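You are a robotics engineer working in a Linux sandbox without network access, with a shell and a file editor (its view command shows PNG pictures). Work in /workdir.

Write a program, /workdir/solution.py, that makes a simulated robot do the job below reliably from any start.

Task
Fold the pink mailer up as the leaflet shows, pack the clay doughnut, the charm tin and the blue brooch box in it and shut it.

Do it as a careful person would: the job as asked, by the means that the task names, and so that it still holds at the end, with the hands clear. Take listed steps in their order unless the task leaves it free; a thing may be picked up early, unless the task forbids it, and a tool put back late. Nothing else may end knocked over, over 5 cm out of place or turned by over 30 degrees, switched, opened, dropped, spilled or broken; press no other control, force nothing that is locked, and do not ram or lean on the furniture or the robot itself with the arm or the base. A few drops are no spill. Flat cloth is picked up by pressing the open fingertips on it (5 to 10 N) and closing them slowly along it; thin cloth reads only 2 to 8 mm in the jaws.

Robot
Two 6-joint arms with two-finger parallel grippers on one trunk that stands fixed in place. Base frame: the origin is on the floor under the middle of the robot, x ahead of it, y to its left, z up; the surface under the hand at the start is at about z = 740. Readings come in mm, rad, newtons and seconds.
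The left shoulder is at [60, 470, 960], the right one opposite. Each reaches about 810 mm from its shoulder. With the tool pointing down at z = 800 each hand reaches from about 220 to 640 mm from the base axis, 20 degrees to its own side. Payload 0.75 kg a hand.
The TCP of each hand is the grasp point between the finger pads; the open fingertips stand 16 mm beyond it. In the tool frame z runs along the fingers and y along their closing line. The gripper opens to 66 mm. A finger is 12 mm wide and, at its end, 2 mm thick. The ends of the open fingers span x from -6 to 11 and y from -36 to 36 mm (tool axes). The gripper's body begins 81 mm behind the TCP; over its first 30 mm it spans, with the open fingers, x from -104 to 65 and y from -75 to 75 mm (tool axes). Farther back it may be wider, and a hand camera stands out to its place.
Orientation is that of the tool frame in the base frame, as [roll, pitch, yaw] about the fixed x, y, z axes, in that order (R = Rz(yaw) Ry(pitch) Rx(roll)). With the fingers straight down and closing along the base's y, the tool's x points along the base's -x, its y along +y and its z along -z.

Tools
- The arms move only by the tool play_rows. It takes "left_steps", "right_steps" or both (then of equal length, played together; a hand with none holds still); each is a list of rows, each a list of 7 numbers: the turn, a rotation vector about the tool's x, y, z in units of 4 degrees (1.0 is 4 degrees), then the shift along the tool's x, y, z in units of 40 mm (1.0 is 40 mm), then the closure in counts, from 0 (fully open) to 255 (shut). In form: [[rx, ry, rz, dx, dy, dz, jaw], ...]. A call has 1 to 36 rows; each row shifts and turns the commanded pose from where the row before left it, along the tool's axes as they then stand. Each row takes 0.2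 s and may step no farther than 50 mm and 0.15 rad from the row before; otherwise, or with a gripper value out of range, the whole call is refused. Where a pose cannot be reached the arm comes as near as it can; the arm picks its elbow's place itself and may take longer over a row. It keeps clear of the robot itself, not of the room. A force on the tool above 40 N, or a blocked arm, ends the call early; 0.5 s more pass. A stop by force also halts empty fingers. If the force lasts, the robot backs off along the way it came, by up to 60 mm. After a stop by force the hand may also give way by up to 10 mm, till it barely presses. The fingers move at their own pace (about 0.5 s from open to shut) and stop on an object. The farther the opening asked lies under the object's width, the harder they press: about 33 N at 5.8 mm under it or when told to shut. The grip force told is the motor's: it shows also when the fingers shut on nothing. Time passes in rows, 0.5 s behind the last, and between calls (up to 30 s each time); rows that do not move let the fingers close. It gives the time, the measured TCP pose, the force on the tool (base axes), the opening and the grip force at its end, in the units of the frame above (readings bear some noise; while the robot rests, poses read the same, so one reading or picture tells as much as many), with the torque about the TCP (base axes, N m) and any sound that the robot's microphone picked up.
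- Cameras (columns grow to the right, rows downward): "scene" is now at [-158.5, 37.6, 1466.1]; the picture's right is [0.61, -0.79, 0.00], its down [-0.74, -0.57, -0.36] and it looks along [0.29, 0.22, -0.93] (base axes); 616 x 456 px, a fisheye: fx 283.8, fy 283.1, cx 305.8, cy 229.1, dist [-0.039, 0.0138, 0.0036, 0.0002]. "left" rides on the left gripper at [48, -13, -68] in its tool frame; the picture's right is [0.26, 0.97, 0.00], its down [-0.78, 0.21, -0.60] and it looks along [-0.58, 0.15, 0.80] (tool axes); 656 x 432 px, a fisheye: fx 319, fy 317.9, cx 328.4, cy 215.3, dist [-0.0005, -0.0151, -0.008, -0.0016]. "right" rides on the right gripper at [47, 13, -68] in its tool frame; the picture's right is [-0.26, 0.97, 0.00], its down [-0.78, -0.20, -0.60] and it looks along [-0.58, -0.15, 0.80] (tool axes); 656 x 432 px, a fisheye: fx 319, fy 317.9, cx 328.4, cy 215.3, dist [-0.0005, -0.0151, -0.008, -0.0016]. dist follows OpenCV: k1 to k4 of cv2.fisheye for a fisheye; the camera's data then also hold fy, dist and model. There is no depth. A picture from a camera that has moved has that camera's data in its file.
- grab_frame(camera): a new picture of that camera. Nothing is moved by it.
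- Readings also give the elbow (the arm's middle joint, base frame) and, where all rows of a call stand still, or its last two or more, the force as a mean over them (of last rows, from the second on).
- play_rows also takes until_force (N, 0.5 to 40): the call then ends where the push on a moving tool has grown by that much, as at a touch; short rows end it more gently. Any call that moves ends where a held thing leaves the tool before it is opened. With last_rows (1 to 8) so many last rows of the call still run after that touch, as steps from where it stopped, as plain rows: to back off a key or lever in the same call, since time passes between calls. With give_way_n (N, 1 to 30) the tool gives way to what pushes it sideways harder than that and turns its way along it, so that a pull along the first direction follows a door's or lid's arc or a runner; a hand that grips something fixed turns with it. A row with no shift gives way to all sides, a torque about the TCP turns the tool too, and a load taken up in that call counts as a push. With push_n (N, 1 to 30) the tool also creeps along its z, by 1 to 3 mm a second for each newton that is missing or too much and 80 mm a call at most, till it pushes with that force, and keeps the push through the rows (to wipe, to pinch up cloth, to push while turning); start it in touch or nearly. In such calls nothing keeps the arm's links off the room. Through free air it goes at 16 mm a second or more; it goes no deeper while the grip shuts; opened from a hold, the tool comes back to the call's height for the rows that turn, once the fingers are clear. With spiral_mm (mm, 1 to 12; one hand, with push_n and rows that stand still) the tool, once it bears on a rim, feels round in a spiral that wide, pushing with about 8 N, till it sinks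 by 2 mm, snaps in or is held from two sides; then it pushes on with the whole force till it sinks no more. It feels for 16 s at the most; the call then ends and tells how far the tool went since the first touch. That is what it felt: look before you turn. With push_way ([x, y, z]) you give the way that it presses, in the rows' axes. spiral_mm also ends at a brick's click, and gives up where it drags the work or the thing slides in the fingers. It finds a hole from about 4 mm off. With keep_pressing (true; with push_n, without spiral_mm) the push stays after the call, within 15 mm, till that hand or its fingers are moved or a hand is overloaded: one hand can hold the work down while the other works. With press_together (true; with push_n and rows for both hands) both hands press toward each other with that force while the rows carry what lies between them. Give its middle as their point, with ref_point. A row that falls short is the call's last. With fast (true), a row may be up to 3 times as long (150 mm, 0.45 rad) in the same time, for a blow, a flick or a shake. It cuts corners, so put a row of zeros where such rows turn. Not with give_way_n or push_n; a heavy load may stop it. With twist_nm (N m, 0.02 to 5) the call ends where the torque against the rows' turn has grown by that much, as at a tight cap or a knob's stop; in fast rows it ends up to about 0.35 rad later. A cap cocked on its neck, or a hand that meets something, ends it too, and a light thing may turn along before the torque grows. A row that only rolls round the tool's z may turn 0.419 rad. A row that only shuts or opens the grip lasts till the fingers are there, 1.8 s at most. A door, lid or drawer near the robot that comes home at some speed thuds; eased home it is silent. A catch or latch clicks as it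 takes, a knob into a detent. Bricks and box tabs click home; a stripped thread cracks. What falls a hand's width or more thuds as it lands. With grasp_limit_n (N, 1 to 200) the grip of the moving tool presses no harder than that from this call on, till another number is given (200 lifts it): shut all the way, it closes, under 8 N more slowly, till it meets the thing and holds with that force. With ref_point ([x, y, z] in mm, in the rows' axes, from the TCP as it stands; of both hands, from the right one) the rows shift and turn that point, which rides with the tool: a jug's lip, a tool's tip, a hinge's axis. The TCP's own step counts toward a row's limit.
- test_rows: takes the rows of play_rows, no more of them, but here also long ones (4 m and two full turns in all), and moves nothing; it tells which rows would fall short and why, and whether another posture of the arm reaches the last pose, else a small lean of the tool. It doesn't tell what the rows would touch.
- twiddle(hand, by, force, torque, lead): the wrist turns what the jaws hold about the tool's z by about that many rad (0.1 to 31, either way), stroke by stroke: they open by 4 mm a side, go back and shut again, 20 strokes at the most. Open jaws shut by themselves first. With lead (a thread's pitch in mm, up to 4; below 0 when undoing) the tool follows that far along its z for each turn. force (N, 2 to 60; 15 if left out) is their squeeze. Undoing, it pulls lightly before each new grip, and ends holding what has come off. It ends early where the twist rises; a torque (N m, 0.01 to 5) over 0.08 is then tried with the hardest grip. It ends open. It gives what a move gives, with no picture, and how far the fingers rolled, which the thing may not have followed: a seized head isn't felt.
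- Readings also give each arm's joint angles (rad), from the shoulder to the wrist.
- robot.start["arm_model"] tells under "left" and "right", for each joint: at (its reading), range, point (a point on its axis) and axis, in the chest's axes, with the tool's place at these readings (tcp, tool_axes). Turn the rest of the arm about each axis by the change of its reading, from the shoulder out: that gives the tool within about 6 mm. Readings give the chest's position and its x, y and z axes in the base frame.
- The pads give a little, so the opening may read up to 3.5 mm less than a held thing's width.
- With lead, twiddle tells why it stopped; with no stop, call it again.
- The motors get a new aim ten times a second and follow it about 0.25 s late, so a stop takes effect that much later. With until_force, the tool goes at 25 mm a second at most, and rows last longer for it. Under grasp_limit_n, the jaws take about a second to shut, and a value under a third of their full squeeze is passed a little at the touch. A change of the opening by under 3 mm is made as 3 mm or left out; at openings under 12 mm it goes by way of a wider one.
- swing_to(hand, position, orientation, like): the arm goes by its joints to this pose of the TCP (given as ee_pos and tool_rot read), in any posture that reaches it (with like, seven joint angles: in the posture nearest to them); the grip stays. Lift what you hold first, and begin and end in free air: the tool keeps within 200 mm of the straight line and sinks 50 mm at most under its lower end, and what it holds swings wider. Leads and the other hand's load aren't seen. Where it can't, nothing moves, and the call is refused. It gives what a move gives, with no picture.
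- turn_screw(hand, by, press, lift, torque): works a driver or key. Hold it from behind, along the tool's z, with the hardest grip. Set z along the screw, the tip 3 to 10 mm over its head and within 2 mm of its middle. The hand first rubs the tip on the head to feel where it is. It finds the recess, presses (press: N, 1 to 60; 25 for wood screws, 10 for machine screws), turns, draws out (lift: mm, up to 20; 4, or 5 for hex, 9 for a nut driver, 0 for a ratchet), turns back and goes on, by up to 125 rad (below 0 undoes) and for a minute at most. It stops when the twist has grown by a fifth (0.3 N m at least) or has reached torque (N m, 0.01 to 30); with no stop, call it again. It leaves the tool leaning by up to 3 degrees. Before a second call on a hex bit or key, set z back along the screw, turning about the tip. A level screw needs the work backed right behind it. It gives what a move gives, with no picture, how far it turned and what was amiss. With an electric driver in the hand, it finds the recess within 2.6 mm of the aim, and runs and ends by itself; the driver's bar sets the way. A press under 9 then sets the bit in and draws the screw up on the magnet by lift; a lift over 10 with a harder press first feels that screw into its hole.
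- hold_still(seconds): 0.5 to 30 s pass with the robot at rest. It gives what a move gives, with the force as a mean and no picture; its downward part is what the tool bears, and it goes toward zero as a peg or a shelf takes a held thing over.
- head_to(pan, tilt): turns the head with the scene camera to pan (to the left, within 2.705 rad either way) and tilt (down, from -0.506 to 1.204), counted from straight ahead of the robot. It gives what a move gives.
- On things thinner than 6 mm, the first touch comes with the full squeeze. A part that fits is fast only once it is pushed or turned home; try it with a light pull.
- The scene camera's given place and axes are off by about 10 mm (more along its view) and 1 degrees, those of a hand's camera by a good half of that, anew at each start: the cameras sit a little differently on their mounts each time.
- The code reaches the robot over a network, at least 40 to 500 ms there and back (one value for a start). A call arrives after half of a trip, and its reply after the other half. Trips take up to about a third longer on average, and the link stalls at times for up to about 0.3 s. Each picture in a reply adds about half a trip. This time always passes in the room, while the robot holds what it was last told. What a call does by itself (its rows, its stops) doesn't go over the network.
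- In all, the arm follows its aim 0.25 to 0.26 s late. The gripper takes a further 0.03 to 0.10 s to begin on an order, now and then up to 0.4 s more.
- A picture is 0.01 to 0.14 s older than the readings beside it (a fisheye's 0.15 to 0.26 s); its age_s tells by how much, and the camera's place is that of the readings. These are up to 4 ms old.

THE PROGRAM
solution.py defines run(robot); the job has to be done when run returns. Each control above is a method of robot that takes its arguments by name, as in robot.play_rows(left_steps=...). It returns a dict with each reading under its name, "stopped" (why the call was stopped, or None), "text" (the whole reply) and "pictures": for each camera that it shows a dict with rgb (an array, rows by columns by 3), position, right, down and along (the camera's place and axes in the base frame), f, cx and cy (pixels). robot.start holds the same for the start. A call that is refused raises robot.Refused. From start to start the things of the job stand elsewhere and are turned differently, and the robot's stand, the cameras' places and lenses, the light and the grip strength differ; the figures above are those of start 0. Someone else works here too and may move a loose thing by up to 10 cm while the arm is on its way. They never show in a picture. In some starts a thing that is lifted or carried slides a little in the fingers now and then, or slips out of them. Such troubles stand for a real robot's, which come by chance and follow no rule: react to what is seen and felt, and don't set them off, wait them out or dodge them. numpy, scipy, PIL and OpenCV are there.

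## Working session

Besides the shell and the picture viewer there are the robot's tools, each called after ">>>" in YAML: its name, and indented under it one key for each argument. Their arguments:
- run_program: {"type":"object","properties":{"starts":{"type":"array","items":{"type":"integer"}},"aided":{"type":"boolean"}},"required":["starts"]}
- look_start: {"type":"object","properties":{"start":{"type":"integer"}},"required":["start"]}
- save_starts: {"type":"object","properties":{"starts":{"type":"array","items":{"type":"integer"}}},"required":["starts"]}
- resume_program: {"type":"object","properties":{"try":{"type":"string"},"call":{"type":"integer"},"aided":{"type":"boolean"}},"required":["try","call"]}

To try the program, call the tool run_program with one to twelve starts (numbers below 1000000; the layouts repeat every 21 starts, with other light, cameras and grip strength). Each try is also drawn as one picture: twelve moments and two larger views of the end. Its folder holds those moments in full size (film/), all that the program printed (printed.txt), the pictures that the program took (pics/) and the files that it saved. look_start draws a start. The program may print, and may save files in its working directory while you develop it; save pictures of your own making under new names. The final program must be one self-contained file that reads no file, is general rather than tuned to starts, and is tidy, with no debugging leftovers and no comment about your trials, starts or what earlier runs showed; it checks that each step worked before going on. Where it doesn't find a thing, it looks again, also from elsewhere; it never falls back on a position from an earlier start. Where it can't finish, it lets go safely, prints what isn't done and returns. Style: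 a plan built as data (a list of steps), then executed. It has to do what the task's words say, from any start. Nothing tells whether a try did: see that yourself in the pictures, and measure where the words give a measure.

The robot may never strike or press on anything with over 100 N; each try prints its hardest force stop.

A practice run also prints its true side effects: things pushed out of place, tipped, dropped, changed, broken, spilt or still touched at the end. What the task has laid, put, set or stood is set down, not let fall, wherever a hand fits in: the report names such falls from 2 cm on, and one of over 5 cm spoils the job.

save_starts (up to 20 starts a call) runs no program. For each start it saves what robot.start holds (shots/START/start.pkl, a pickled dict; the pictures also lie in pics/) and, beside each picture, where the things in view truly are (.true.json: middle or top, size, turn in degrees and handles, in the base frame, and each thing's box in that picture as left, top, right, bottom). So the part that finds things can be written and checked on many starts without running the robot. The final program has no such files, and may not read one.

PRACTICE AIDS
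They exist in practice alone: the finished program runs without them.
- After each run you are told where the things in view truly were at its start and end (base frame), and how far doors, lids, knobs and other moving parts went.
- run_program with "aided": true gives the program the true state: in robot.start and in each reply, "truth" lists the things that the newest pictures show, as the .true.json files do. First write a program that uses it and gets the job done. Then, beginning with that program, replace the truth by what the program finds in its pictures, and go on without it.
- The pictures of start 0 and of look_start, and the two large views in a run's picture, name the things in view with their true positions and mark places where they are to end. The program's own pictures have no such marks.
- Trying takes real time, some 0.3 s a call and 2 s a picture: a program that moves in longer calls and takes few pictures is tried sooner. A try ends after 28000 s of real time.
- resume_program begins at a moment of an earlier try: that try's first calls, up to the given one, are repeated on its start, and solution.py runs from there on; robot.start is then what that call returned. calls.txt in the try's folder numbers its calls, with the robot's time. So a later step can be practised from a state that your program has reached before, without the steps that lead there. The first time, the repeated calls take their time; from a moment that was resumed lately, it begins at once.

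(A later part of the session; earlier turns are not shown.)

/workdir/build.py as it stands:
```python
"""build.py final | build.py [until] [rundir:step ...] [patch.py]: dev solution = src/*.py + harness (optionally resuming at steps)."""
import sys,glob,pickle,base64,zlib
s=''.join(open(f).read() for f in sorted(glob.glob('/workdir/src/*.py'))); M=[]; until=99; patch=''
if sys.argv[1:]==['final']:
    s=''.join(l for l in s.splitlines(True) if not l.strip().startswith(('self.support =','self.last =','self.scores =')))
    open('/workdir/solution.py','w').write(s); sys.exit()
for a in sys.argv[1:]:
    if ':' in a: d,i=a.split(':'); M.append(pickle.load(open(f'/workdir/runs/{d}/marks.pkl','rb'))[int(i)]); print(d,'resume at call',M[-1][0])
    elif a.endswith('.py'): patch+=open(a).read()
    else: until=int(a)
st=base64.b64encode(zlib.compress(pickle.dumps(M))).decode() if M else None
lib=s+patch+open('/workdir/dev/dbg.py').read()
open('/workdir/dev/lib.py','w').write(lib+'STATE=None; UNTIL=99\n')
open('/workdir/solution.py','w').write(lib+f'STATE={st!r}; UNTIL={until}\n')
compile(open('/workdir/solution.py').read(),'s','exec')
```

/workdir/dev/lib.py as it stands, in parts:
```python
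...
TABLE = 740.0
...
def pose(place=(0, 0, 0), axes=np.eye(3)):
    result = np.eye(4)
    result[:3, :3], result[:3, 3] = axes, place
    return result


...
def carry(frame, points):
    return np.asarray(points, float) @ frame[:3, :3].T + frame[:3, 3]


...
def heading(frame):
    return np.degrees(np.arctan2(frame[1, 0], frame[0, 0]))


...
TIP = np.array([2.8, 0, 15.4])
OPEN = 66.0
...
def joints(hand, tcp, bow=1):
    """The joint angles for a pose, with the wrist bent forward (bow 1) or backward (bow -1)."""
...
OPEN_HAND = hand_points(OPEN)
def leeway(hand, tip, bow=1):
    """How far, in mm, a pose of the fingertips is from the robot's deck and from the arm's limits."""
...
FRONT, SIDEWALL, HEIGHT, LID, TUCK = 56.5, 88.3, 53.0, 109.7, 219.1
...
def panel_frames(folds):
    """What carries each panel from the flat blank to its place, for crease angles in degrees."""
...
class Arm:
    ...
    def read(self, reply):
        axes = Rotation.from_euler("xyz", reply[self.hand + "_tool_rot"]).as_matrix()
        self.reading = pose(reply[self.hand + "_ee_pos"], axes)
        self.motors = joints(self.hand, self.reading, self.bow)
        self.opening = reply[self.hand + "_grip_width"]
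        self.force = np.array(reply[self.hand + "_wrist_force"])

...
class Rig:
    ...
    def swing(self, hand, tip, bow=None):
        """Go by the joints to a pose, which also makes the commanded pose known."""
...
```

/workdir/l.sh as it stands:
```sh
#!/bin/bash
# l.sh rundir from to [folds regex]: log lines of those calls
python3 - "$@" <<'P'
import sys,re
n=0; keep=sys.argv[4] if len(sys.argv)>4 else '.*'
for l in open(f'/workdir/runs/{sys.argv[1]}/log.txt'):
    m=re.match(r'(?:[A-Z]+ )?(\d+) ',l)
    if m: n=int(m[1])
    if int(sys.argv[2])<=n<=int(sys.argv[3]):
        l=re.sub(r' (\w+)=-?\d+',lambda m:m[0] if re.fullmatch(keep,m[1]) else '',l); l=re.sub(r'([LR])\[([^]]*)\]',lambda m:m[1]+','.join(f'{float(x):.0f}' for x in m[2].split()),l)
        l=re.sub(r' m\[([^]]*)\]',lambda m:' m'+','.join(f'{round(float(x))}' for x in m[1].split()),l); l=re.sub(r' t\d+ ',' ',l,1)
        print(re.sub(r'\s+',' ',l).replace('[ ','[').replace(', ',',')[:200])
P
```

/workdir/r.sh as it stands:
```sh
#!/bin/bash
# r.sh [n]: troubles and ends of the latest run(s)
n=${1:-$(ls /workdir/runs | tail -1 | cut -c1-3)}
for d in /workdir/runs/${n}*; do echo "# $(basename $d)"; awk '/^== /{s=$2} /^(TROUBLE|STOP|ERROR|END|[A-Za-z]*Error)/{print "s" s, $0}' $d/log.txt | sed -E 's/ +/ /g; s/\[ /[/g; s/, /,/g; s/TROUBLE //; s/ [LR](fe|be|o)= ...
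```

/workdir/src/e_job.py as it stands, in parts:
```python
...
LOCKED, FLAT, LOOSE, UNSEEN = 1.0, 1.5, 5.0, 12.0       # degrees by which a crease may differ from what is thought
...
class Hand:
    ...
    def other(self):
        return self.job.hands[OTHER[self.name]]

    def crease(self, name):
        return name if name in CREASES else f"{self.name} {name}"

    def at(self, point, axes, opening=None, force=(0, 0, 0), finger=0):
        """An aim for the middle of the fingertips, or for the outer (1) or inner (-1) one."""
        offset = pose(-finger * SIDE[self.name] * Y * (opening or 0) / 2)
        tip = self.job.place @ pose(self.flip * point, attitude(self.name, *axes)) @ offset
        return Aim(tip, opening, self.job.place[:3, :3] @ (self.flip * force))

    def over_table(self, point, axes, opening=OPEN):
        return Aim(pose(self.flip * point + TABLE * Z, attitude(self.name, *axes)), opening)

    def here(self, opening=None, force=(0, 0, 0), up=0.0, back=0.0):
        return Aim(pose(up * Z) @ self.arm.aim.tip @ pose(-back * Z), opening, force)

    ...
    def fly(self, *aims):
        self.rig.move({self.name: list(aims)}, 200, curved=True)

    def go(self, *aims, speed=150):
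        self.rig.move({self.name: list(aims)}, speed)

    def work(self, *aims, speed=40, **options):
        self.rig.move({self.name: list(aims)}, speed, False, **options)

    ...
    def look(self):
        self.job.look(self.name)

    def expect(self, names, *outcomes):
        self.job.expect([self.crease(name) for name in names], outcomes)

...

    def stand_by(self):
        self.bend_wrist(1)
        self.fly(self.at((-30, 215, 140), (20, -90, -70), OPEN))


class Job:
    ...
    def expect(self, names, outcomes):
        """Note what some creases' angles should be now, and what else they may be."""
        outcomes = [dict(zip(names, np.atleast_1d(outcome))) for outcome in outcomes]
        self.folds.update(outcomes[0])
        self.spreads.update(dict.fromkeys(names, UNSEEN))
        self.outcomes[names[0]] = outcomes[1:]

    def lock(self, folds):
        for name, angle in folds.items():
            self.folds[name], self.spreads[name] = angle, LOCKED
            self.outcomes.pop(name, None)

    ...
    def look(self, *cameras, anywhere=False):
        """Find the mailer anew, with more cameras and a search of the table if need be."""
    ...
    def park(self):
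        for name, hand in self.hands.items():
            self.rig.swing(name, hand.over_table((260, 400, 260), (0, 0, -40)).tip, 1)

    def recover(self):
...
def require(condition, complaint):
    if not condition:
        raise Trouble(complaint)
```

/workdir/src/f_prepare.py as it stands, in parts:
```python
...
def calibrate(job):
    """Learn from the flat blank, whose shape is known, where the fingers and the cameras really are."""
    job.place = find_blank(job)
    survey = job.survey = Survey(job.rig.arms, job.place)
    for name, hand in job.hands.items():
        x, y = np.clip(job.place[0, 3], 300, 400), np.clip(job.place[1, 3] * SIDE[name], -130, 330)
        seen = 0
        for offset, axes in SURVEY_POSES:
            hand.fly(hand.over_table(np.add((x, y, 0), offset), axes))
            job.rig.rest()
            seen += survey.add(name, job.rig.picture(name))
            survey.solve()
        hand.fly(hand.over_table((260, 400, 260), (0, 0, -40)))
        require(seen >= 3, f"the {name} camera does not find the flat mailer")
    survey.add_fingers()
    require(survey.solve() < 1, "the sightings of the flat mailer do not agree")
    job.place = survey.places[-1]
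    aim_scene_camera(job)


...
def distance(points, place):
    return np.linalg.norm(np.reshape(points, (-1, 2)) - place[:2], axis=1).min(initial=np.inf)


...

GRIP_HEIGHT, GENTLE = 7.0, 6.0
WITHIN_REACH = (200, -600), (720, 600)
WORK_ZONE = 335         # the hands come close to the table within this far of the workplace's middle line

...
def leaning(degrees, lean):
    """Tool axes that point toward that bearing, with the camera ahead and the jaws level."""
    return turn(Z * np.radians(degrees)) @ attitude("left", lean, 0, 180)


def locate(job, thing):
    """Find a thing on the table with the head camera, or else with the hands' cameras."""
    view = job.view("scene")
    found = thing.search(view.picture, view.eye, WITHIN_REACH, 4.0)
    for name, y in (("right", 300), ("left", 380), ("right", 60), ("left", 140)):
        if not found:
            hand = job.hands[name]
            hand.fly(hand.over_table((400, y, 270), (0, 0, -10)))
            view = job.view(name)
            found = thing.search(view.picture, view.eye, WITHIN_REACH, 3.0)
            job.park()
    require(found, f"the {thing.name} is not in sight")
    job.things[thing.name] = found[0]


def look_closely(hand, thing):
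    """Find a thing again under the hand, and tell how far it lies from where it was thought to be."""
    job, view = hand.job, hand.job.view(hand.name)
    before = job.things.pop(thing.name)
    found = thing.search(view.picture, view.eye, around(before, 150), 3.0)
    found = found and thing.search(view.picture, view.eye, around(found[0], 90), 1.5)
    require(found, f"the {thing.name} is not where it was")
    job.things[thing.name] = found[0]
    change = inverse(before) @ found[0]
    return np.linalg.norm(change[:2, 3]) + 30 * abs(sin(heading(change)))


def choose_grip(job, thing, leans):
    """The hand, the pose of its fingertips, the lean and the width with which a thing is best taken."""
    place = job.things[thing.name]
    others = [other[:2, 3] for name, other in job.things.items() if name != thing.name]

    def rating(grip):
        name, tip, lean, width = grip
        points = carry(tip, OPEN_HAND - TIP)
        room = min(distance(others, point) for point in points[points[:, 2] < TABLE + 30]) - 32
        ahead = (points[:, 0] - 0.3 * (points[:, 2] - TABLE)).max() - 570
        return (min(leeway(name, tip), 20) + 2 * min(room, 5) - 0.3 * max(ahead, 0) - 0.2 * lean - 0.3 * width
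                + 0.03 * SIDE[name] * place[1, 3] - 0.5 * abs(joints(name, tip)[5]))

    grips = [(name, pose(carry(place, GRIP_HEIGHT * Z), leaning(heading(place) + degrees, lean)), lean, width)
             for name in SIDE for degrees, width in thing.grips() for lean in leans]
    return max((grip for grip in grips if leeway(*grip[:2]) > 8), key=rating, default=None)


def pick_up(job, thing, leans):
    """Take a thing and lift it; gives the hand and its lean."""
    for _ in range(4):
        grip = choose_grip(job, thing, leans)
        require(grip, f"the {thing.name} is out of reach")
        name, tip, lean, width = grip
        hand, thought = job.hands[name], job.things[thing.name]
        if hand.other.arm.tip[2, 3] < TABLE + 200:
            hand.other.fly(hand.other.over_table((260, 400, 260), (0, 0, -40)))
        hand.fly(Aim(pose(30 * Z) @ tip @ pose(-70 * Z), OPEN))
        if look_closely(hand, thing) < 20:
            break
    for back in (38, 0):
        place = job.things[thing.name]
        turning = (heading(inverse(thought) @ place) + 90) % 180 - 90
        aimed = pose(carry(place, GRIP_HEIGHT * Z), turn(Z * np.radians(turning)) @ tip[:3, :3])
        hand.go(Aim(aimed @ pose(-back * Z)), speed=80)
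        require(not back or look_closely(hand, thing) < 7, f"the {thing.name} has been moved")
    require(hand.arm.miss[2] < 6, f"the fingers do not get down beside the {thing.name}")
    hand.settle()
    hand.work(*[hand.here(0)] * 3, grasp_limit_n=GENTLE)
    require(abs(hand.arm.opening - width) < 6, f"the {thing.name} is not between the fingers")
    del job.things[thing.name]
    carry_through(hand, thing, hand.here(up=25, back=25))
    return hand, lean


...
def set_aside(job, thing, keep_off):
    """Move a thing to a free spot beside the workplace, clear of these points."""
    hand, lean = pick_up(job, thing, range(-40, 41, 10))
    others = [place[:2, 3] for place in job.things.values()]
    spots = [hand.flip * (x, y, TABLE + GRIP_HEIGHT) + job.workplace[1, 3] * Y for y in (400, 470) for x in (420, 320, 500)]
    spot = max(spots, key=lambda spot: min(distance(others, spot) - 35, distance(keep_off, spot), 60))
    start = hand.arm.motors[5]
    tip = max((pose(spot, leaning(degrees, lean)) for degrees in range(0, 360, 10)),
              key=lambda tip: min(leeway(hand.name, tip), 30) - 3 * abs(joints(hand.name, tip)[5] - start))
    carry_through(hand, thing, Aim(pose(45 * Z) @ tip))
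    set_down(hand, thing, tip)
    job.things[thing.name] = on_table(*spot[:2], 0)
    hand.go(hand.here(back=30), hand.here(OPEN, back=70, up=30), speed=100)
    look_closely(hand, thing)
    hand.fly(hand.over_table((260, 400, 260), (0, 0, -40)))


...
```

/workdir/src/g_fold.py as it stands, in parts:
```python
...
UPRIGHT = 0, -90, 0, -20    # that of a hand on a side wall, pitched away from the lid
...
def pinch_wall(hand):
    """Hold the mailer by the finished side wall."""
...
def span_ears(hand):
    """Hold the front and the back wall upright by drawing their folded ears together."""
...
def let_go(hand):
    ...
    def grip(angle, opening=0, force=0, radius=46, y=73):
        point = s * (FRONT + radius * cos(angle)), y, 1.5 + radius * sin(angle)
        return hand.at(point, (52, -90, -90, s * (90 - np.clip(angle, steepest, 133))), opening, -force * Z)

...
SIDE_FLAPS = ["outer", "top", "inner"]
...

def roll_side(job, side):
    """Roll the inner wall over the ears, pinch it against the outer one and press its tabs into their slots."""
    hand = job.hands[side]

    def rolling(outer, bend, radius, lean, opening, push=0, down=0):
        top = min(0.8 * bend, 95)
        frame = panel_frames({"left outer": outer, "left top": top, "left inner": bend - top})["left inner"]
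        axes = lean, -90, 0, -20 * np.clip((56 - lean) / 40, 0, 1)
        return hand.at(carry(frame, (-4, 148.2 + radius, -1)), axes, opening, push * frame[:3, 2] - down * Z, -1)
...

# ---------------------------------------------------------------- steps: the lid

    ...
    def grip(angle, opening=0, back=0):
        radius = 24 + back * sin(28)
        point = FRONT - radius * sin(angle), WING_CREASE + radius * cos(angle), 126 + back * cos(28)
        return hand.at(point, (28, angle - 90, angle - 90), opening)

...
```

```bash
cd /workdir; ./l.sh 047_start13 34 41 x; ./l.sh 047_start13 78 96 x; echo; ./l.sh 047_start0 314 336 'L[oti]|front|back|L.e'; grep -h LOOK runs/047_start0/log.txt | awk '{print $0}' | sed -E 's/ +/ /g; s/\[ /[/; s/LOOK //' | head -42 | cut -c1-100
```

```text
FIND 34 locate:3 charm t c4.0 true [610.0,-134.0,750.0] -156.0 0 [-2. -2.] -24 0.66; 
FIND 35 locate:3 blue br c4.0 true [458.0,366.0,750.0] 113.0 0 [-2. 2.] -88 0.71; 
36 pick_up:9 R165,-332,94 m-1,-2,3 F[-6 -1 2] w66.0 M[334,77,741]a-10 
FIND 37 look_closely:4 clay do c3.0 true [431.0,-231.0,749.0] 68.0 0 [-4. 2.] -68 0.79; 
FIND 37 look_closely:5 clay do c1.5 true [431.0,-231.0,749.0] 68.0 0 [-2.5 2. ] -68 0.78; 
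38 pick_up:16 R158,-308,34 m-3,0,-2 F[-5 -1 4] w66.0 M[334,77,741]a-10 
FIND 39 look_closely:4 clay do c3.0 true [431.0,-231.0,749.0] 68.0 0 [-2.5 2. ] -68 0.80; 
FIND 39 look_closely:5 clay do c1.5 true [431.0,-231.0,749.0] 68.0 0 [-2.5 0.5] -68 0.75; 
40 pick_up:16 R150,-286,6 m0,0,0 F[-4 -1 2] w66.0 M[334,77,741]a-10 
41 pick_up:20 R152,-285,7 m2,2,0 F[-3 -1 3] w51.3 M[334,77,741]a-10 
TROUBLE 41 pick_up:21 the clay doughnut is not between the fingers | M[334,77,741]a-10 
78 locate:7 R135,-359,268 m1,1,-2 F[1 2 -3] w65.6 M[334,77,741]a-10 
FIND 79 locate:9 blue br c3.0 true [458.0,366.0,750.0] 113.0 0 
80 park:2 M[334,77,741]a-10 
81 park:2 M[334,77,741]a-10 
82 locate:7 L18,312,268 m1,1,-2 F[-6 2 -4] w66.0 M[334,77,741]a-10 
FIND 83 locate:9 blue br c3.0 true [458.0,366.0,750.0] 113.0 0 [-3. -3.] -3 0.67; 
84 park:2 M[334,77,741]a-10 
85 park:2 M[334,77,741]a-10 
86 pick_up:9 R107,-266,92 m0,2,2 F[-3 -4 2] w65.6 M[334,77,741]a-10 
FIND 87 look_closely:4 clay do c3.0 true [435.0,-230.0,749.0] 70.0 0 [-4. 2.] -70 0.77; 
FIND 87 look_closely:5 clay do c1.5 true [435.0,-230.0,749.0] 70.0 0 [-4. 2.] -70 0.79; 
88 pick_up:16 R131,-274,39 m2,1,3 F[-2 -3 3] w65.6 M[334,77,741]a-10 
FIND 89 look_closely:4 clay do c3.0 true [435.0,-230.0,749.0] 70.0 0 [-4. 2.] -70 0.77; 
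FIND 89 look_closely:5 clay do c1.5 true [435.0,-230.0,749.0] 70.0 0 [-4. 0.5] -70 0.78; 
90 pick_up:16 R153,-286,8 m1,-1,1 F[-3 -3 3] w65.6 M[334,77,741]a-10 
91 pick_up:20 R153,-284,7 m1,0,0 F[-3 -4 2] w44.9 M[334,77,741]a-10 
92 pick_up:23 R139,-280,50 m2,-1,-1 F[3 3 -6] w39.1 M[334,77,741]a-10 
93 set_aside:9 R172,-460,52 m1,1,0 F[0 0 1] w39.1 M[334,77,741]a-10 
94 set_down:1 R172,-462,18 m0,-1,1 F[-4 -2 3] w39.1 M[334,77,741]a-10 
95 set_down:3 R173,-460,6 m1,0,0 F[-2 -2 4] w39.1 M[334,77,741]a-10 
96 set_down:5 R173,-460,6 m2,1,-1 F[-2 0 2] w47.9 M[334,77,741]a-10 

314 let_go:9 R-26,-150,118 m-1,0,-2 F[4 5 -2] w0.0 M[375,-10,741]a-2 Lbe=82 Lo=46 Lt=1 Li=1 
315 stand_by:2 R-30,-214,140 m0,0,0 F[6 3 -2] w65.9 M[375,-10,741]a-2 Lfe=92 Lbe=82 Lo=46 Lt=1 Li=1 
316 span_ears:6 R1,-130,108 m1,0,-2 F[1 0 2] w44.0 M[375,-10,741]a-2 Lbe=82 Lo=46 Lt=1 Li=1 
LOOK 317 span_ears:7 r 220/253~1.4 err [1.5 4.9 0.5] 
318 span_ears:8 R-0,-71,68 m0,0,0 F[-3 -2 3] w44.0 M[375,-10,741]a-2 front=75 back=72 Lt=1 Li=1 
319 span_ears:12 R-0,-70,52 m0,1,0 F[-5 -3 10] w43.5 M[376,-10,741]a-2 front=76 back=73 Lt=1 Li=1 
320 span_ears:12 R-0,-69,50 m0,2,2 F[-6 -4 15] w33.2 M[376,-10,741]a-2 front=77 back=74 Lt=1 Li=1 
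321 span_ears:12 R0,-69,47 m0,2,3 F[-5 -5 18] w22.4 M[376,-10,741]a-2 front=81 back=78 Lt=1 Li=1 
322 span_ears:12 R0,-68,43 m0,3,3 F[-7 -5 21] w10.8 M[376,-10,741]a-2 front=86 back=82 Lt=1 Li=1 
323 roll_side:20 L-6,222,59 m0,1,-1 F[1 0 1] w65.9 M[376,-10,741]a-2 front=86 back=82 Lt=1 Li=1 
LOOK 324 roll_side:21 l 106/116~2.3 err [2.1 4.1 0.6] 
325 roll_side:24 L-8,107,74 m-5,-3,0 F[-4 4 3] w65.9 M[376,-10,741]a-2 Lfe=92 Lbe=89 Lo=89 Lt=4 Li=3 
326 roll_side:25 L-8,76,23 m-5,1,-4 F[-4 5 4] w44.3 M[376,-10,741]a-2 front=86 Lfe=92 Lbe=90 Lo=90 Lt=83 Li=58 
327 roll_side:27 L-7,72,14 m-4,-2,-1 F[-3 4 3] w36.7 M[376,-10,741]a-2 front=86 Lfe=92 Lbe=90 Lo=90 Lt=83 Li=65 
328 roll_side:28 L-6,80,15 m-4,-4,0 F[5 -9 -5] w8.1 M[377,-16,742]a-2t1 front=87 Lfe=90 Lbe=90 Lo=90 Lt=69 Li=111 
329 roll_side:30 L-6,80,15 m-4,-4,0 F[4 -10 -6] w8.9 M[377,-16,743]a-2t1 front=87 Lfe=90 Lbe=90 Lo=90 Lt=69 Li=111 
330 roll_side:32 L-8,81,10 m-5,-4,-3 F[3 -6 9] w9.2 M[377,-15,741]a-1 front=87 Lfe=90 Lbe=90 Lo=90 Lt=70 Li=110 
331 roll_side:32 L-10,81,5 m-7,-3,-6 F[3 -7 10] w9.2 M[377,-15,741]a-1 front=87 Lfe=90 Lbe=90 Lo=90 Lt=72 Li=108 
332 roll_side:32 L-10,81,5 m-7,-3,-4 F[3 -6 16] w9.2 M[377,-15,741]a-1 front=87 Lfe=90 Lbe=90 Lo=90 Lt=72 Li=108 
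333 roll_side:33 L-4,84,74 m-1,0,-1 F[0 0 -4] w23.8 M[377,-14,742]a-1 Lfe=90 Lbe=90 Lo=90 Lt=72 Li=107 
334 roll_side:35 L-2,82,68 m-2,-1,0 F[4 -7 -3] w0.0 M[377,-14,742]a-1 Lfe=90 Lbe=90 Lo=90 Lt=72 Li=107 
335 roll_side:36 L-1,84,68 m-1,1,0 F[4 -5 -3] w0.0 M[377,-14,741]a-1 Lfe=90 Lbe=90 Lo=90 Lt=72 Li=107 
336 roll_side:37 L-1,83,81 m-1,0,1 F[2 -2 -4] w0.0 M[377,-14,741]a-1 Lfe=90 Lbe=90 Lo=90 Lt=76 Li=103 
TROUBLE 336 roll_side:38 the tabs of the left wall have not clicked home | M[377,-14,741]a-1 Lfe=90 Lbe=90 Lo=90 Lt=76 Li=103 
48 review:7 lrs 814/989~1.0 err [0.8 2.5 0.3] 
104 review:7 lrs 814/993~1.0 err [0.6 2.2 0.3] 
116 centre_blank:10 lrs 125/1059~1.6 987/1059~0.9 986/1058~0.9 err [1.6 3. 0.4] 
125 centre_blank:10 lrs 1000/1059~0.9 err [1.2 3.4 0.4] 
134 centre_blank:10 lrs 1003/1065~0.9 err [0.7 3.9 0.4] 
156 press_floor:7 r 211/272~1.4 err [1.5 2.9 0.4] 
160 get_under:12 l 191/219~1.2 err [2.4 3.8 0.5] 
162 get_under:15 l 148/157~1.2 err [2. 4. 0.4] 
170 get_under:30 l 217/245~1.2 err [2.4 4.4 0.8] 
173 raise_wall:24 l 220/241~1.2 err [1.3 4.8 0.3] 
177 raise_wall:31 lr 180/208~2.2 err [0.9 3.4 0.4] 
185 raise_wall:38 l 159/174~1.4 err [1.4 5. 0.2] 
189 get_under:12 l 204/253~1.1 err [0.8 5. 0.2] 
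191 get_under:15 l 111/138~1.1 err [1.9 4.9 0.2] 
199 get_under:30 l 156/172~1.6 err [2.4 4.6 0.7] 
202 raise_wall:24 l 147/165~1.5 err [1.2 4.5 0.4] 
206 raise_wall:31 lr 144/191~2.6 err [0.9 7. 0.3] back=5
214 raise_wall:38 l 239/277~1.4 err [1.2 4.1 -0.1] 
221 set_wall:14 l 318/383~1.6 err [1.1 5.3 0.6] 
231 set_wall:27 l 242/262~1.7 err [1.4 4. 0.1] 
233 set_wall:14 l 313/344~1.5 err [1.8 3.9 0.3] 
243 set_wall:27 l 293/314~1.7 err [1.1 4.5 0.4] 
247 press_floor:7 l 102/108~1.6 err [3.9 4.3 1. ] 
251 fold_ear:19 r 216/231~1.6 err [2.3 3.1 0.3] 
258 fold_ear:29 r 262/292~1.5 err [1.4 3. 0.5] 
260 fold_ear:19 r 365/415~1.4 err [2.1 3.1 0.3] 
267 fold_ear:29 r 269/302~1.5 err [1. 3.3 0.6] 
272 press_floor:7 r 207/225~1.4 err [1.4 2.2 0. ] 
276 fold_ear:19 l 199/216~1.6 err [2.8 4.1 0.5] 
283 fold_ear:29 l 219/245~1.5 err [1.3 3.8 0.3] 
285 fold_ear:19 l 301/334~1.4 err [1. 2.7 0.2] 
292 fold_ear:29 l 218/239~1.5 err [1.5 3.4 0.4] 
296 get_under:12 l 85/91~1.9 err [2.3 4.2 0.4] Rfe=12
298 get_under:15 l 69/74~1.9 err [2.8 3.3 0.6] Rfe=12
306 get_under:30 l 175/191~1.5 err [2.7 3.3 0.6] Rfe=12
312 raise_side:16 l 227/284~1.6 err [1.7 3.9 0.4] Rfe=12
317 span_ears:7 r 220/253~1.4 err [1.5 4.9 0.5] Rfe=12
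324 roll_side:21 l 106/116~2.3 err [2.1 4.1 0.6] Rfe=5
347 review:7 lrs 1374/1733~0.9 err [3.5 1.7 -0. ] Lt=-14 Li=-6 Rfe=6
351 span_ears:7 r 325/354~1.5 err [2.6 4.9 0.1] Rfe=6
358 roll_side:21 l 157/192~1.7 err [5.4 2.1 0.4] Lo=7 Lt=-12 Rbe=-6
380 review:7 lrs 1582/1790~0.8 err [2.4 2.7 0.1] Lbe=-12 Lt=-13 Li=-6 Rfe=6<stdin>:8: DeprecationWarning: 'count' is passed as positional argument
<stdin>:8: DeprecationWarning: 'count' is passed as positional argument
<stdin>:8: DeprecationWarning: 'count' is passed as positional argument
```

```bash
cd /workdir; sed -i "s/l=re.sub(r' t\\\\d+ ',' ',l,1)/l=re.sub(r' t\\\\d+ ',' ',l,count=1)/" l.sh; python3 - <<'EOF'
s=open('src/g_fold.py').read()
a=s.index('def roll_side'); b=s.index('# ---------------------------------------------------------------- steps: the lid')
s=s[:a]+'''def roll_over(hand):
    """Roll the inner wall over the ears, pinch it against the outer one and draw its tabs down into their slots."""
    def rolling(outer, bend, radius, lean, opening, push=0, down=0):
        top = min(0.8 * bend, 95)
        frame = panel_frames({"left outer": outer, "left top": top, "left inner": bend - top})["left inner"]
        axes = lean, -90, 0, -20 * np.clip((56 - lean) / 40, 0, 1)
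        return hand.at(carry(frame, (-4, 148.2 + radius, -1)), axes, opening, push * frame[:3, 2] - down * Z, -1)

    def astride(height, width=10, opening=0, down=0):
        return hand.at((0, SIDEWALL + 1 - width / 2, height), UPRIGHT, opening, -down * Z)

    hand.fly(hand.at((-6, 200, 85), (50, -90, 0), OPEN, finger=-1))
    hand.look()
    hand.rig.heard = ""
    hand.expect(SIDE_FLAPS, (90, 76, 103), (50, 50, 45), (85, 60, 60), (46, 20, 20))
    hand.work(rolling(40, 0, 44, 50, OPEN), rolling(65, 0, 42, 52, OPEN, 1), rolling(90, 0, 40, 54, OPEN, 2, 1))
    hand.work(rolling(92, 22, 38, 54, OPEN, 4, 2), rolling(92, 45, 38, 52, OPEN, 4, 1), rolling(92, 68, 38, 42, 64, 5),
              rolling(90, 90, 38, 28, 58, 0, 5), rolling(90, 112, 38, 14, 52, 0, 5), rolling(90, 135, 38, 4, 44, 0, 5))
    hand.work(astride(15, 30, 36, 2))
    hand.work(astride(15, 22), astride(15, 14), *[astride(15)] * 3)
    require(hand.arm.opening < 13, f"the {hand.name} inner wall does not go down behind the ears")
    hand.work(*[astride(15)] * 4, grasp_limit_n=7)
    for height, down in ((13, 10), (11, 16), (9, 20)):
        hand.work(*[astride(height, down=down)] * 3)
    hand.work(*[astride(12, opening=opening) for opening in (0, 14, 14, 24, 24)], astride(75, opening=24),
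              speed=80, grasp_limit_n=200)


def lock_side(job, side):
    """Close a side wall, and press on its top with the sides of both fingers until the tabs click."""
    hand = job.hands[side]

    def on_top(height, down=0, y=71):
        return hand.at((0, y, height), (55, -90, -90), 40, -down * Z)

    if job.spreads[hand.crease("inner")] == LOCKED:
        return
    if job.spreads[hand.other.crease("inner")] == LOCKED:
        pinch_wall(hand.other)
    else:
        span_ears(hand.other)
    if sum(map(hand.fold, SIDE_FLAPS)) < 240:
        roll_over(hand)
    hand.fly(on_top(100, y=110))
    hand.look()
    hand.go(on_top(62))
    for down in (6, 12, 18, 24, 28):
        hand.work(on_top(52, down), on_top(52, down))
        if job.rig.heard.count("click") > 1:
            break
    hand.work(on_top(52), on_top(75), speed=60)
    require("click" in job.rig.heard, f"the tabs of the {side} wall have not clicked home")
    job.lock({hand.crease(name): angle for name, angle in zip(
        SIDE_FLAPS + ["front ear", "back ear", "front", "back"], (89.5, 82, 97, 89.5, 89.5, 89, 89))})
    hand.go(on_top(110, y=160))
    if hand.other.holding == "ears":
        for ear in ("front ear", "back ear"):
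            hand.other.expect([ear], 72, 95, 45)
        let_go(hand.other)


'''+s[b:]
open('src/g_fold.py','w').write(s)
s=open('src/h_plan.py').read().replace('roll_side','lock_side'); open('src/h_plan.py','w').write(s)
s=open('src/f_prepare.py').read()
a=s.index('def locate'); b=s.index('def look_closely')
s=s[:a]+'''def locate(job, thing):
    """Find a thing on the table with the head camera, or else with the hands' cameras."""
    def search(camera):
        view = job.view(camera)
        return thing.search(view.picture, view.eye, WITHIN_REACH, 4.0)

    job.park()
    found = search("scene")
    for name, y in (("right", 300), ("left", 380), ("right", 60), ("left", 140)):
        if not found:
            job.hands[name].fly(job.hands[name].over_table((400, y, 270), (0, 0, -10)))
            found = search(name)
            job.park()
    require(found, f"the {thing.name} is not in sight")
    job.things[thing.name] = found[0]


'''+s[b:]
a=s.index('def choose_grip'); b=s.index('def pick_up')
s=s[:a]+'''def ease(job, thing, name, tip):
    """How well a hand at a thing keeps clear of its limits, the other things, the leaflet and the wall."""
    others = [other[:2, 3] for other_name, other in job.things.items() if other_name != thing.name]
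    points = carry(tip, OPEN_HAND - TIP)
    room = min(distance(others, point) for point in points[points[:, 2] < TABLE + 30]) - 32
    beyond = max((points[:, 0] - 0.3 * (points[:, 2] - TABLE)).max() - 570, points[:, 1].max() - 580, 0)
    return min(leeway(name, tip), 20) + 2 * min(room, 5) - 0.3 * beyond - 0.5 * abs(joints(name, tip)[5])


def choose_grip(job, thing, leans):
    """The hand, the pose of its fingertips, the lean and the width with which a thing is best taken."""
    place = job.things[thing.name]

    def rating(grip):
        name, tip, lean, width = grip
        return ease(job, thing, name, tip) - 0.2 * abs(lean - 5) - 0.6 * width + 0.03 * SIDE[name] * (place[1, 3] - 80)

    grips = [(name, pose(carry(place, GRIP_HEIGHT * Z), leaning(heading(place) + degrees, lean)), lean, width)
             for name in SIDE for degrees, width in thing.grips() for lean in leans]
    return max((grip for grip in grips if leeway(*grip[:2]) > 8), key=rating, default=None)


'''+s[b:]
s=s.replace('''        if hand.other.arm.tip[2, 3] < TABLE + 200:
            hand.other.fly(hand.other.over_table((260, 400, 260), (0, 0, -40)))
''','''        hand.other.park()
''').replace("    hand.fly(hand.over_table((260, 400, 260), (0, 0, -40)))","    hand.park()")
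s=s.replace('''    hand.work(*[hand.here(0)] * 3, grasp_limit_n=GENTLE)
''','''    hand.shut_gently()
''').replace("GRIP_HEIGHT, GENTLE = 7.0, 6.0","GRIP_HEIGHT = 7.0")
s=s.replace('''    spots = [hand.flip * (x, y, TABLE + GRIP_HEIGHT) + job.workplace[1, 3] * Y for y in (400, 470) for x in (420, 320, 500)]
''','''    spots = [hand.flip * (x, y, TABLE + GRIP_HEIGHT) + job.workplace[1, 3] * Y for x, y in SIDINGS]
''').replace('''    start = hand.arm.motors[5]
''','').replace("key=lambda tip: min(leeway(hand.name, tip), 30) - 3 * abs(joints(hand.name, tip)[5] - start))","key=lambda tip: ease(job, thing, hand.name, tip) - abs(joints(hand.name, tip)[5] - hand.arm.motors[5]))")
s=s.replace('''WORK_ZONE = 335 ''','''SIDINGS = (420, 400), (325, 400), (500, 450), (410, 500), (315, 500), (565, 395), (555, 490), (480, 535)
WORK_ZONE = 335 ''')
open('src/f_prepare.py','w').write(s)
s=open('src/e_job.py').read()
s=s.replace('''    def stand_by(self):
''','''    def shut_gently(self):
        for _ in range(5):
            before = self.arm.opening
            self.work(*[self.here(0)] * 4, grasp_limit_n=6)
            if before - self.arm.opening < 1:
                return

    def park(self):
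        aim = self.over_table((260, 400, 260), (0, 0, -40))
        if self.arm.bow < 0 or np.linalg.norm((aim.tip - self.arm.tip)[:3, 3]) > 30:
            self.rig.swing(self.name, aim.tip, 1)

    def stand_by(self):
''').replace('''        for name, hand in self.hands.items():
            self.rig.swing(name, hand.over_table((260, 400, 260), (0, 0, -40)).tip, 1)
''','''        for hand in self.hands.values():
            hand.park()
''')
open('src/e_job.py','w').write(s)
EOF
python3 build.py 047_start0:13 047_start13:24
```

```text
047_start0 resume at call 312
047_start13 resume at call 524
```

```bash
cd /workdir; python3 dev/dry.py 374 -6 -2 13 26 -p | tr '\n' ';'
```

```text
13 lock_side:15 l:front/tip=4 l:Lfe/tip=-1 l:Lo/tip=-2 l:Lt/tip=-2 l:Li/tip=-1;13 lock_side:17 l:Lt/tip=3 l:Li/tip=3;14 pinch_wall:10 l:front/tip=4;17 lock_side:15 r:front/tip=4 r:lid/blo=1 r:tuck/blo=-4 r:Rfe/tip=1 r:Rw/blo=0 r:Ro/tip=-2 r:Rt/tip=-3 r:Ri/tip=-1;17 lock_side:17 r:Rt/tip=3 r:Ri/tip=3;20 pinch_wall:10 r:front/tip=4;24 pack:16 rlee=8;24 pack:20 rlee=8;25 pack:16 llee=8;25 pack:20 llee=8;26 shut_lid:24 l:tuck/tip=4;low y -312.0 300.0 x 247.0 557.0 far 572.0;
```

>>> resume_program:
  try: "047_start0"
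  call: 312
  aided: true

```text
start 0: the program ran to its end; ended at 980 s after 234 calls; force stops 0; side effects: none; picture: runs/048_start0/film.png
truly, at the start (base frame, mm): pink mailer middle [255.0, 162.0, 741.0], turned -64.0 degrees; clay doughnut middle [548.0, -24.0, 749.0], turned -55.0 degrees; pink mailer inside top [259.0, 163.0, 743.0], turned -64.0 degrees; charm tin middle [440.0, -124.0, 750.0], turned -18.0 degrees; blue brooch box middle [478.0, 368.0, 750.0], turned 169.0 degrees; pink mailer left lid wing middle [363.0, 320.0, 741.0], turned to 0.0 degrees (shut 90.0, open 0.0); pink mailer tuck flap middle [474.0, 266.0, 741.0], turned to -0.0 degrees (shut 90.0, open 0.0); pink mailer lid middle [404.0, 233.0, 741.0], turned to -0.0 degrees (shut 90.0, open 0.0); pink mailer left back ear middle [282.0, 296.0, 741.0], turned to 0.0 degrees (shut 90.0, open 0.0); pink mailer right inner wall middle [330.0, 5.0, 741.0], turned to 0.0 degrees (shut 90.0, open 0.0); pink mailer right wall top middle [318.0, 31.0, 741.0], turned to 0.0 degrees (shut 90.0, open 0.0); pink mailer right front ear middle [229.0, 28.0, 741.0], turned to -0.0 degrees (shut 90.0, open 0.0); pink mailer right outer wall middle [305.0, 58.0, 741.0], turned to -0.0 degrees (shut 90.0, open 0.0); pink mailer back wall middle [330.0, 198.0, 741.0], turned to -0.0 degrees (shut 90.0, open 0.0); pink mailer right back ear middle [376.0, 98.0, 741.0], turned to 0.0 degrees (shut 90.0, open 0.0); pink mailer left wall top middle [193.0, 292.0, 741.0], turned to 0.0 degrees (shut 90.0, open 0.0)
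truly, at the end (base frame, mm): pink mailer right wall top middle [368.0, -38.0, 794.0], turned to 91.9 degrees (shut 90.0, open 0.0); pink mailer left wall top middle [363.0, 132.0, 794.0], turned to 92.4 degrees (shut 90.0, open 0.0); pink mailer right outer wall middle [368.0, -41.0, 768.0], turned to 89.5 degrees (shut 90.0, open 0.0); pink mailer left outer wall middle [362.0, 136.0, 768.0], turned to 89.5 degrees (shut 90.0, open 0.0); pink mailer right inner wall middle [368.0, -34.0, 768.0], turned to 87.3 degrees (shut 90.0, open 0.0); pink mailer right lid wing middle [368.0, -30.0, 773.0], turned to 90.4 degrees (shut 90.0, open 0.0); pink mailer left inner wall middle [363.0, 128.0, 768.0], turned to 86.9 degrees (shut 90.0, open 0.0); pink mailer left lid wing middle [363.0, 123.0, 773.0], turned to 93.4 degrees (shut 90.0, open 0.0); pink mailer lid middle [366.0, 47.0, 792.0], turned to 91.5 degrees (shut 90.0, open 0.0); pink mailer front wall middle [309.0, 45.0, 768.0], turned to 89.4 degrees (shut 90.0, open 0.0); pink mailer back wall middle [421.0, 49.0, 768.0], turned to 90.9 degrees (shut 90.0, open 0.0); mailer leaflet middle [719.0, 281.0, 873.0], turned -88.0 degrees
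truly, parts that move: pink mailer left lid wing turns from 90 (shut) to 0 (open) degrees: 0 at the start, -1.3 to 160.4 on the way, 93.4 at the end; pink mailer tuck flap turns from 90 (shut) to 0 (open) degrees: -0 at the start, -0.1 to 118.9 on the way, 88 at the end; pink mailer lid turns from 90 (shut) to 0 (open) degrees: -0 at the start, -1.8 to 91.5 on the way, 91.5 at the end; pink mailer left back ear turns from 90 (shut) to 0 (open) degrees: 0 at the start, -4.3 to 136.5 on the way, 89.5 at the end; pink mailer right inner wall turns from 90 (shut) to 0 (open) degrees: 0 at the start, 0 to 108.1 on the way, 87.3 at the end; pink mailer right wall top turns from 90 (shut) to 0 (open) degrees: 0 at the start, -0.1 to 98.8 on the way, 91.9 at the end; pink mailer right front ear turns from 90 (shut) to 0 (open) degrees: -0 at the start, -6.4 to 155.8 on the way, 89.5 at the end; pink mailer right outer wall turns from 90 (shut) to 0 (open) degrees: -0 at the start, -0 to 90.5 on the way, 89.5 at the end
```

```bash
cd /workdir; ./r.sh; grep -E "lock_side:1[5-9]" runs/048*/log.txt | sed -E 's/ +/ /g; s/M\[.*\]a[-0-9]*//; s/ [LR](fe|be|w|o)=[-0-9]*//g' | cut -c1-150
```

```text
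# 048_start0
s26 END t978 M[365,47,741]a2 front=89 back=91 lid=92 Lw=93 Lt=92 Li=87 Rw=90 Rt=92 Ri=87 clay do[25,0,12]t0 charm t[-22,-33,13]t0 blue br[-19,26,13]t0 real 532 cpu 17
334 t596 lock_side:15 L[ -0.4 109.5 99.6] m[-0.4 -0.4 -0.4] F[ 5 -3 -4] w40.2  front=87 Lt=77 Li=102 
LOOK 335 lock_side:16 l 234/303~1.3 err [1.1 3.1 0.3]
336 t598 lock_side:17 L[ 0.2 71.4 62.1] m[0.2 0.4 0.1] F[-3 2 2] w40.2  Lt=77 Li=102 
337 t599 lock_side:19 L[ 2. 68.1 55.6] m[ 1.9 -3. 3.6] F[-4 3 14] w40.2  Lt=94 Li=86 click, click 
381 t680 lock_side:15 R[ 3.1 -110.2 100.2] m[ 3.1 -0.3 0.2] F[ 5 2 -4] w40.5  front=89 Lt=94 Li=87 Rt=80 Ri=99 
LOOK 382 lock_side:16 r 299/348~1.3 err [1. 4.9 0.4] Lt=-13 Li=10
383 t682 lock_side:17 R[ 1. -70.6 62.2] m[1. 0.4 0.2] F[-3 -3 2] w40.5  Lt=94 Li=87 Rt=80 Ri=99 
384 t683 lock_side:19 R[ 1.9 -68.1 56.3] m[2. 2.8 4.3] F[-4 -6 18] w40.5  Lt=94 Li=87 Rt=94 Ri=87 
```

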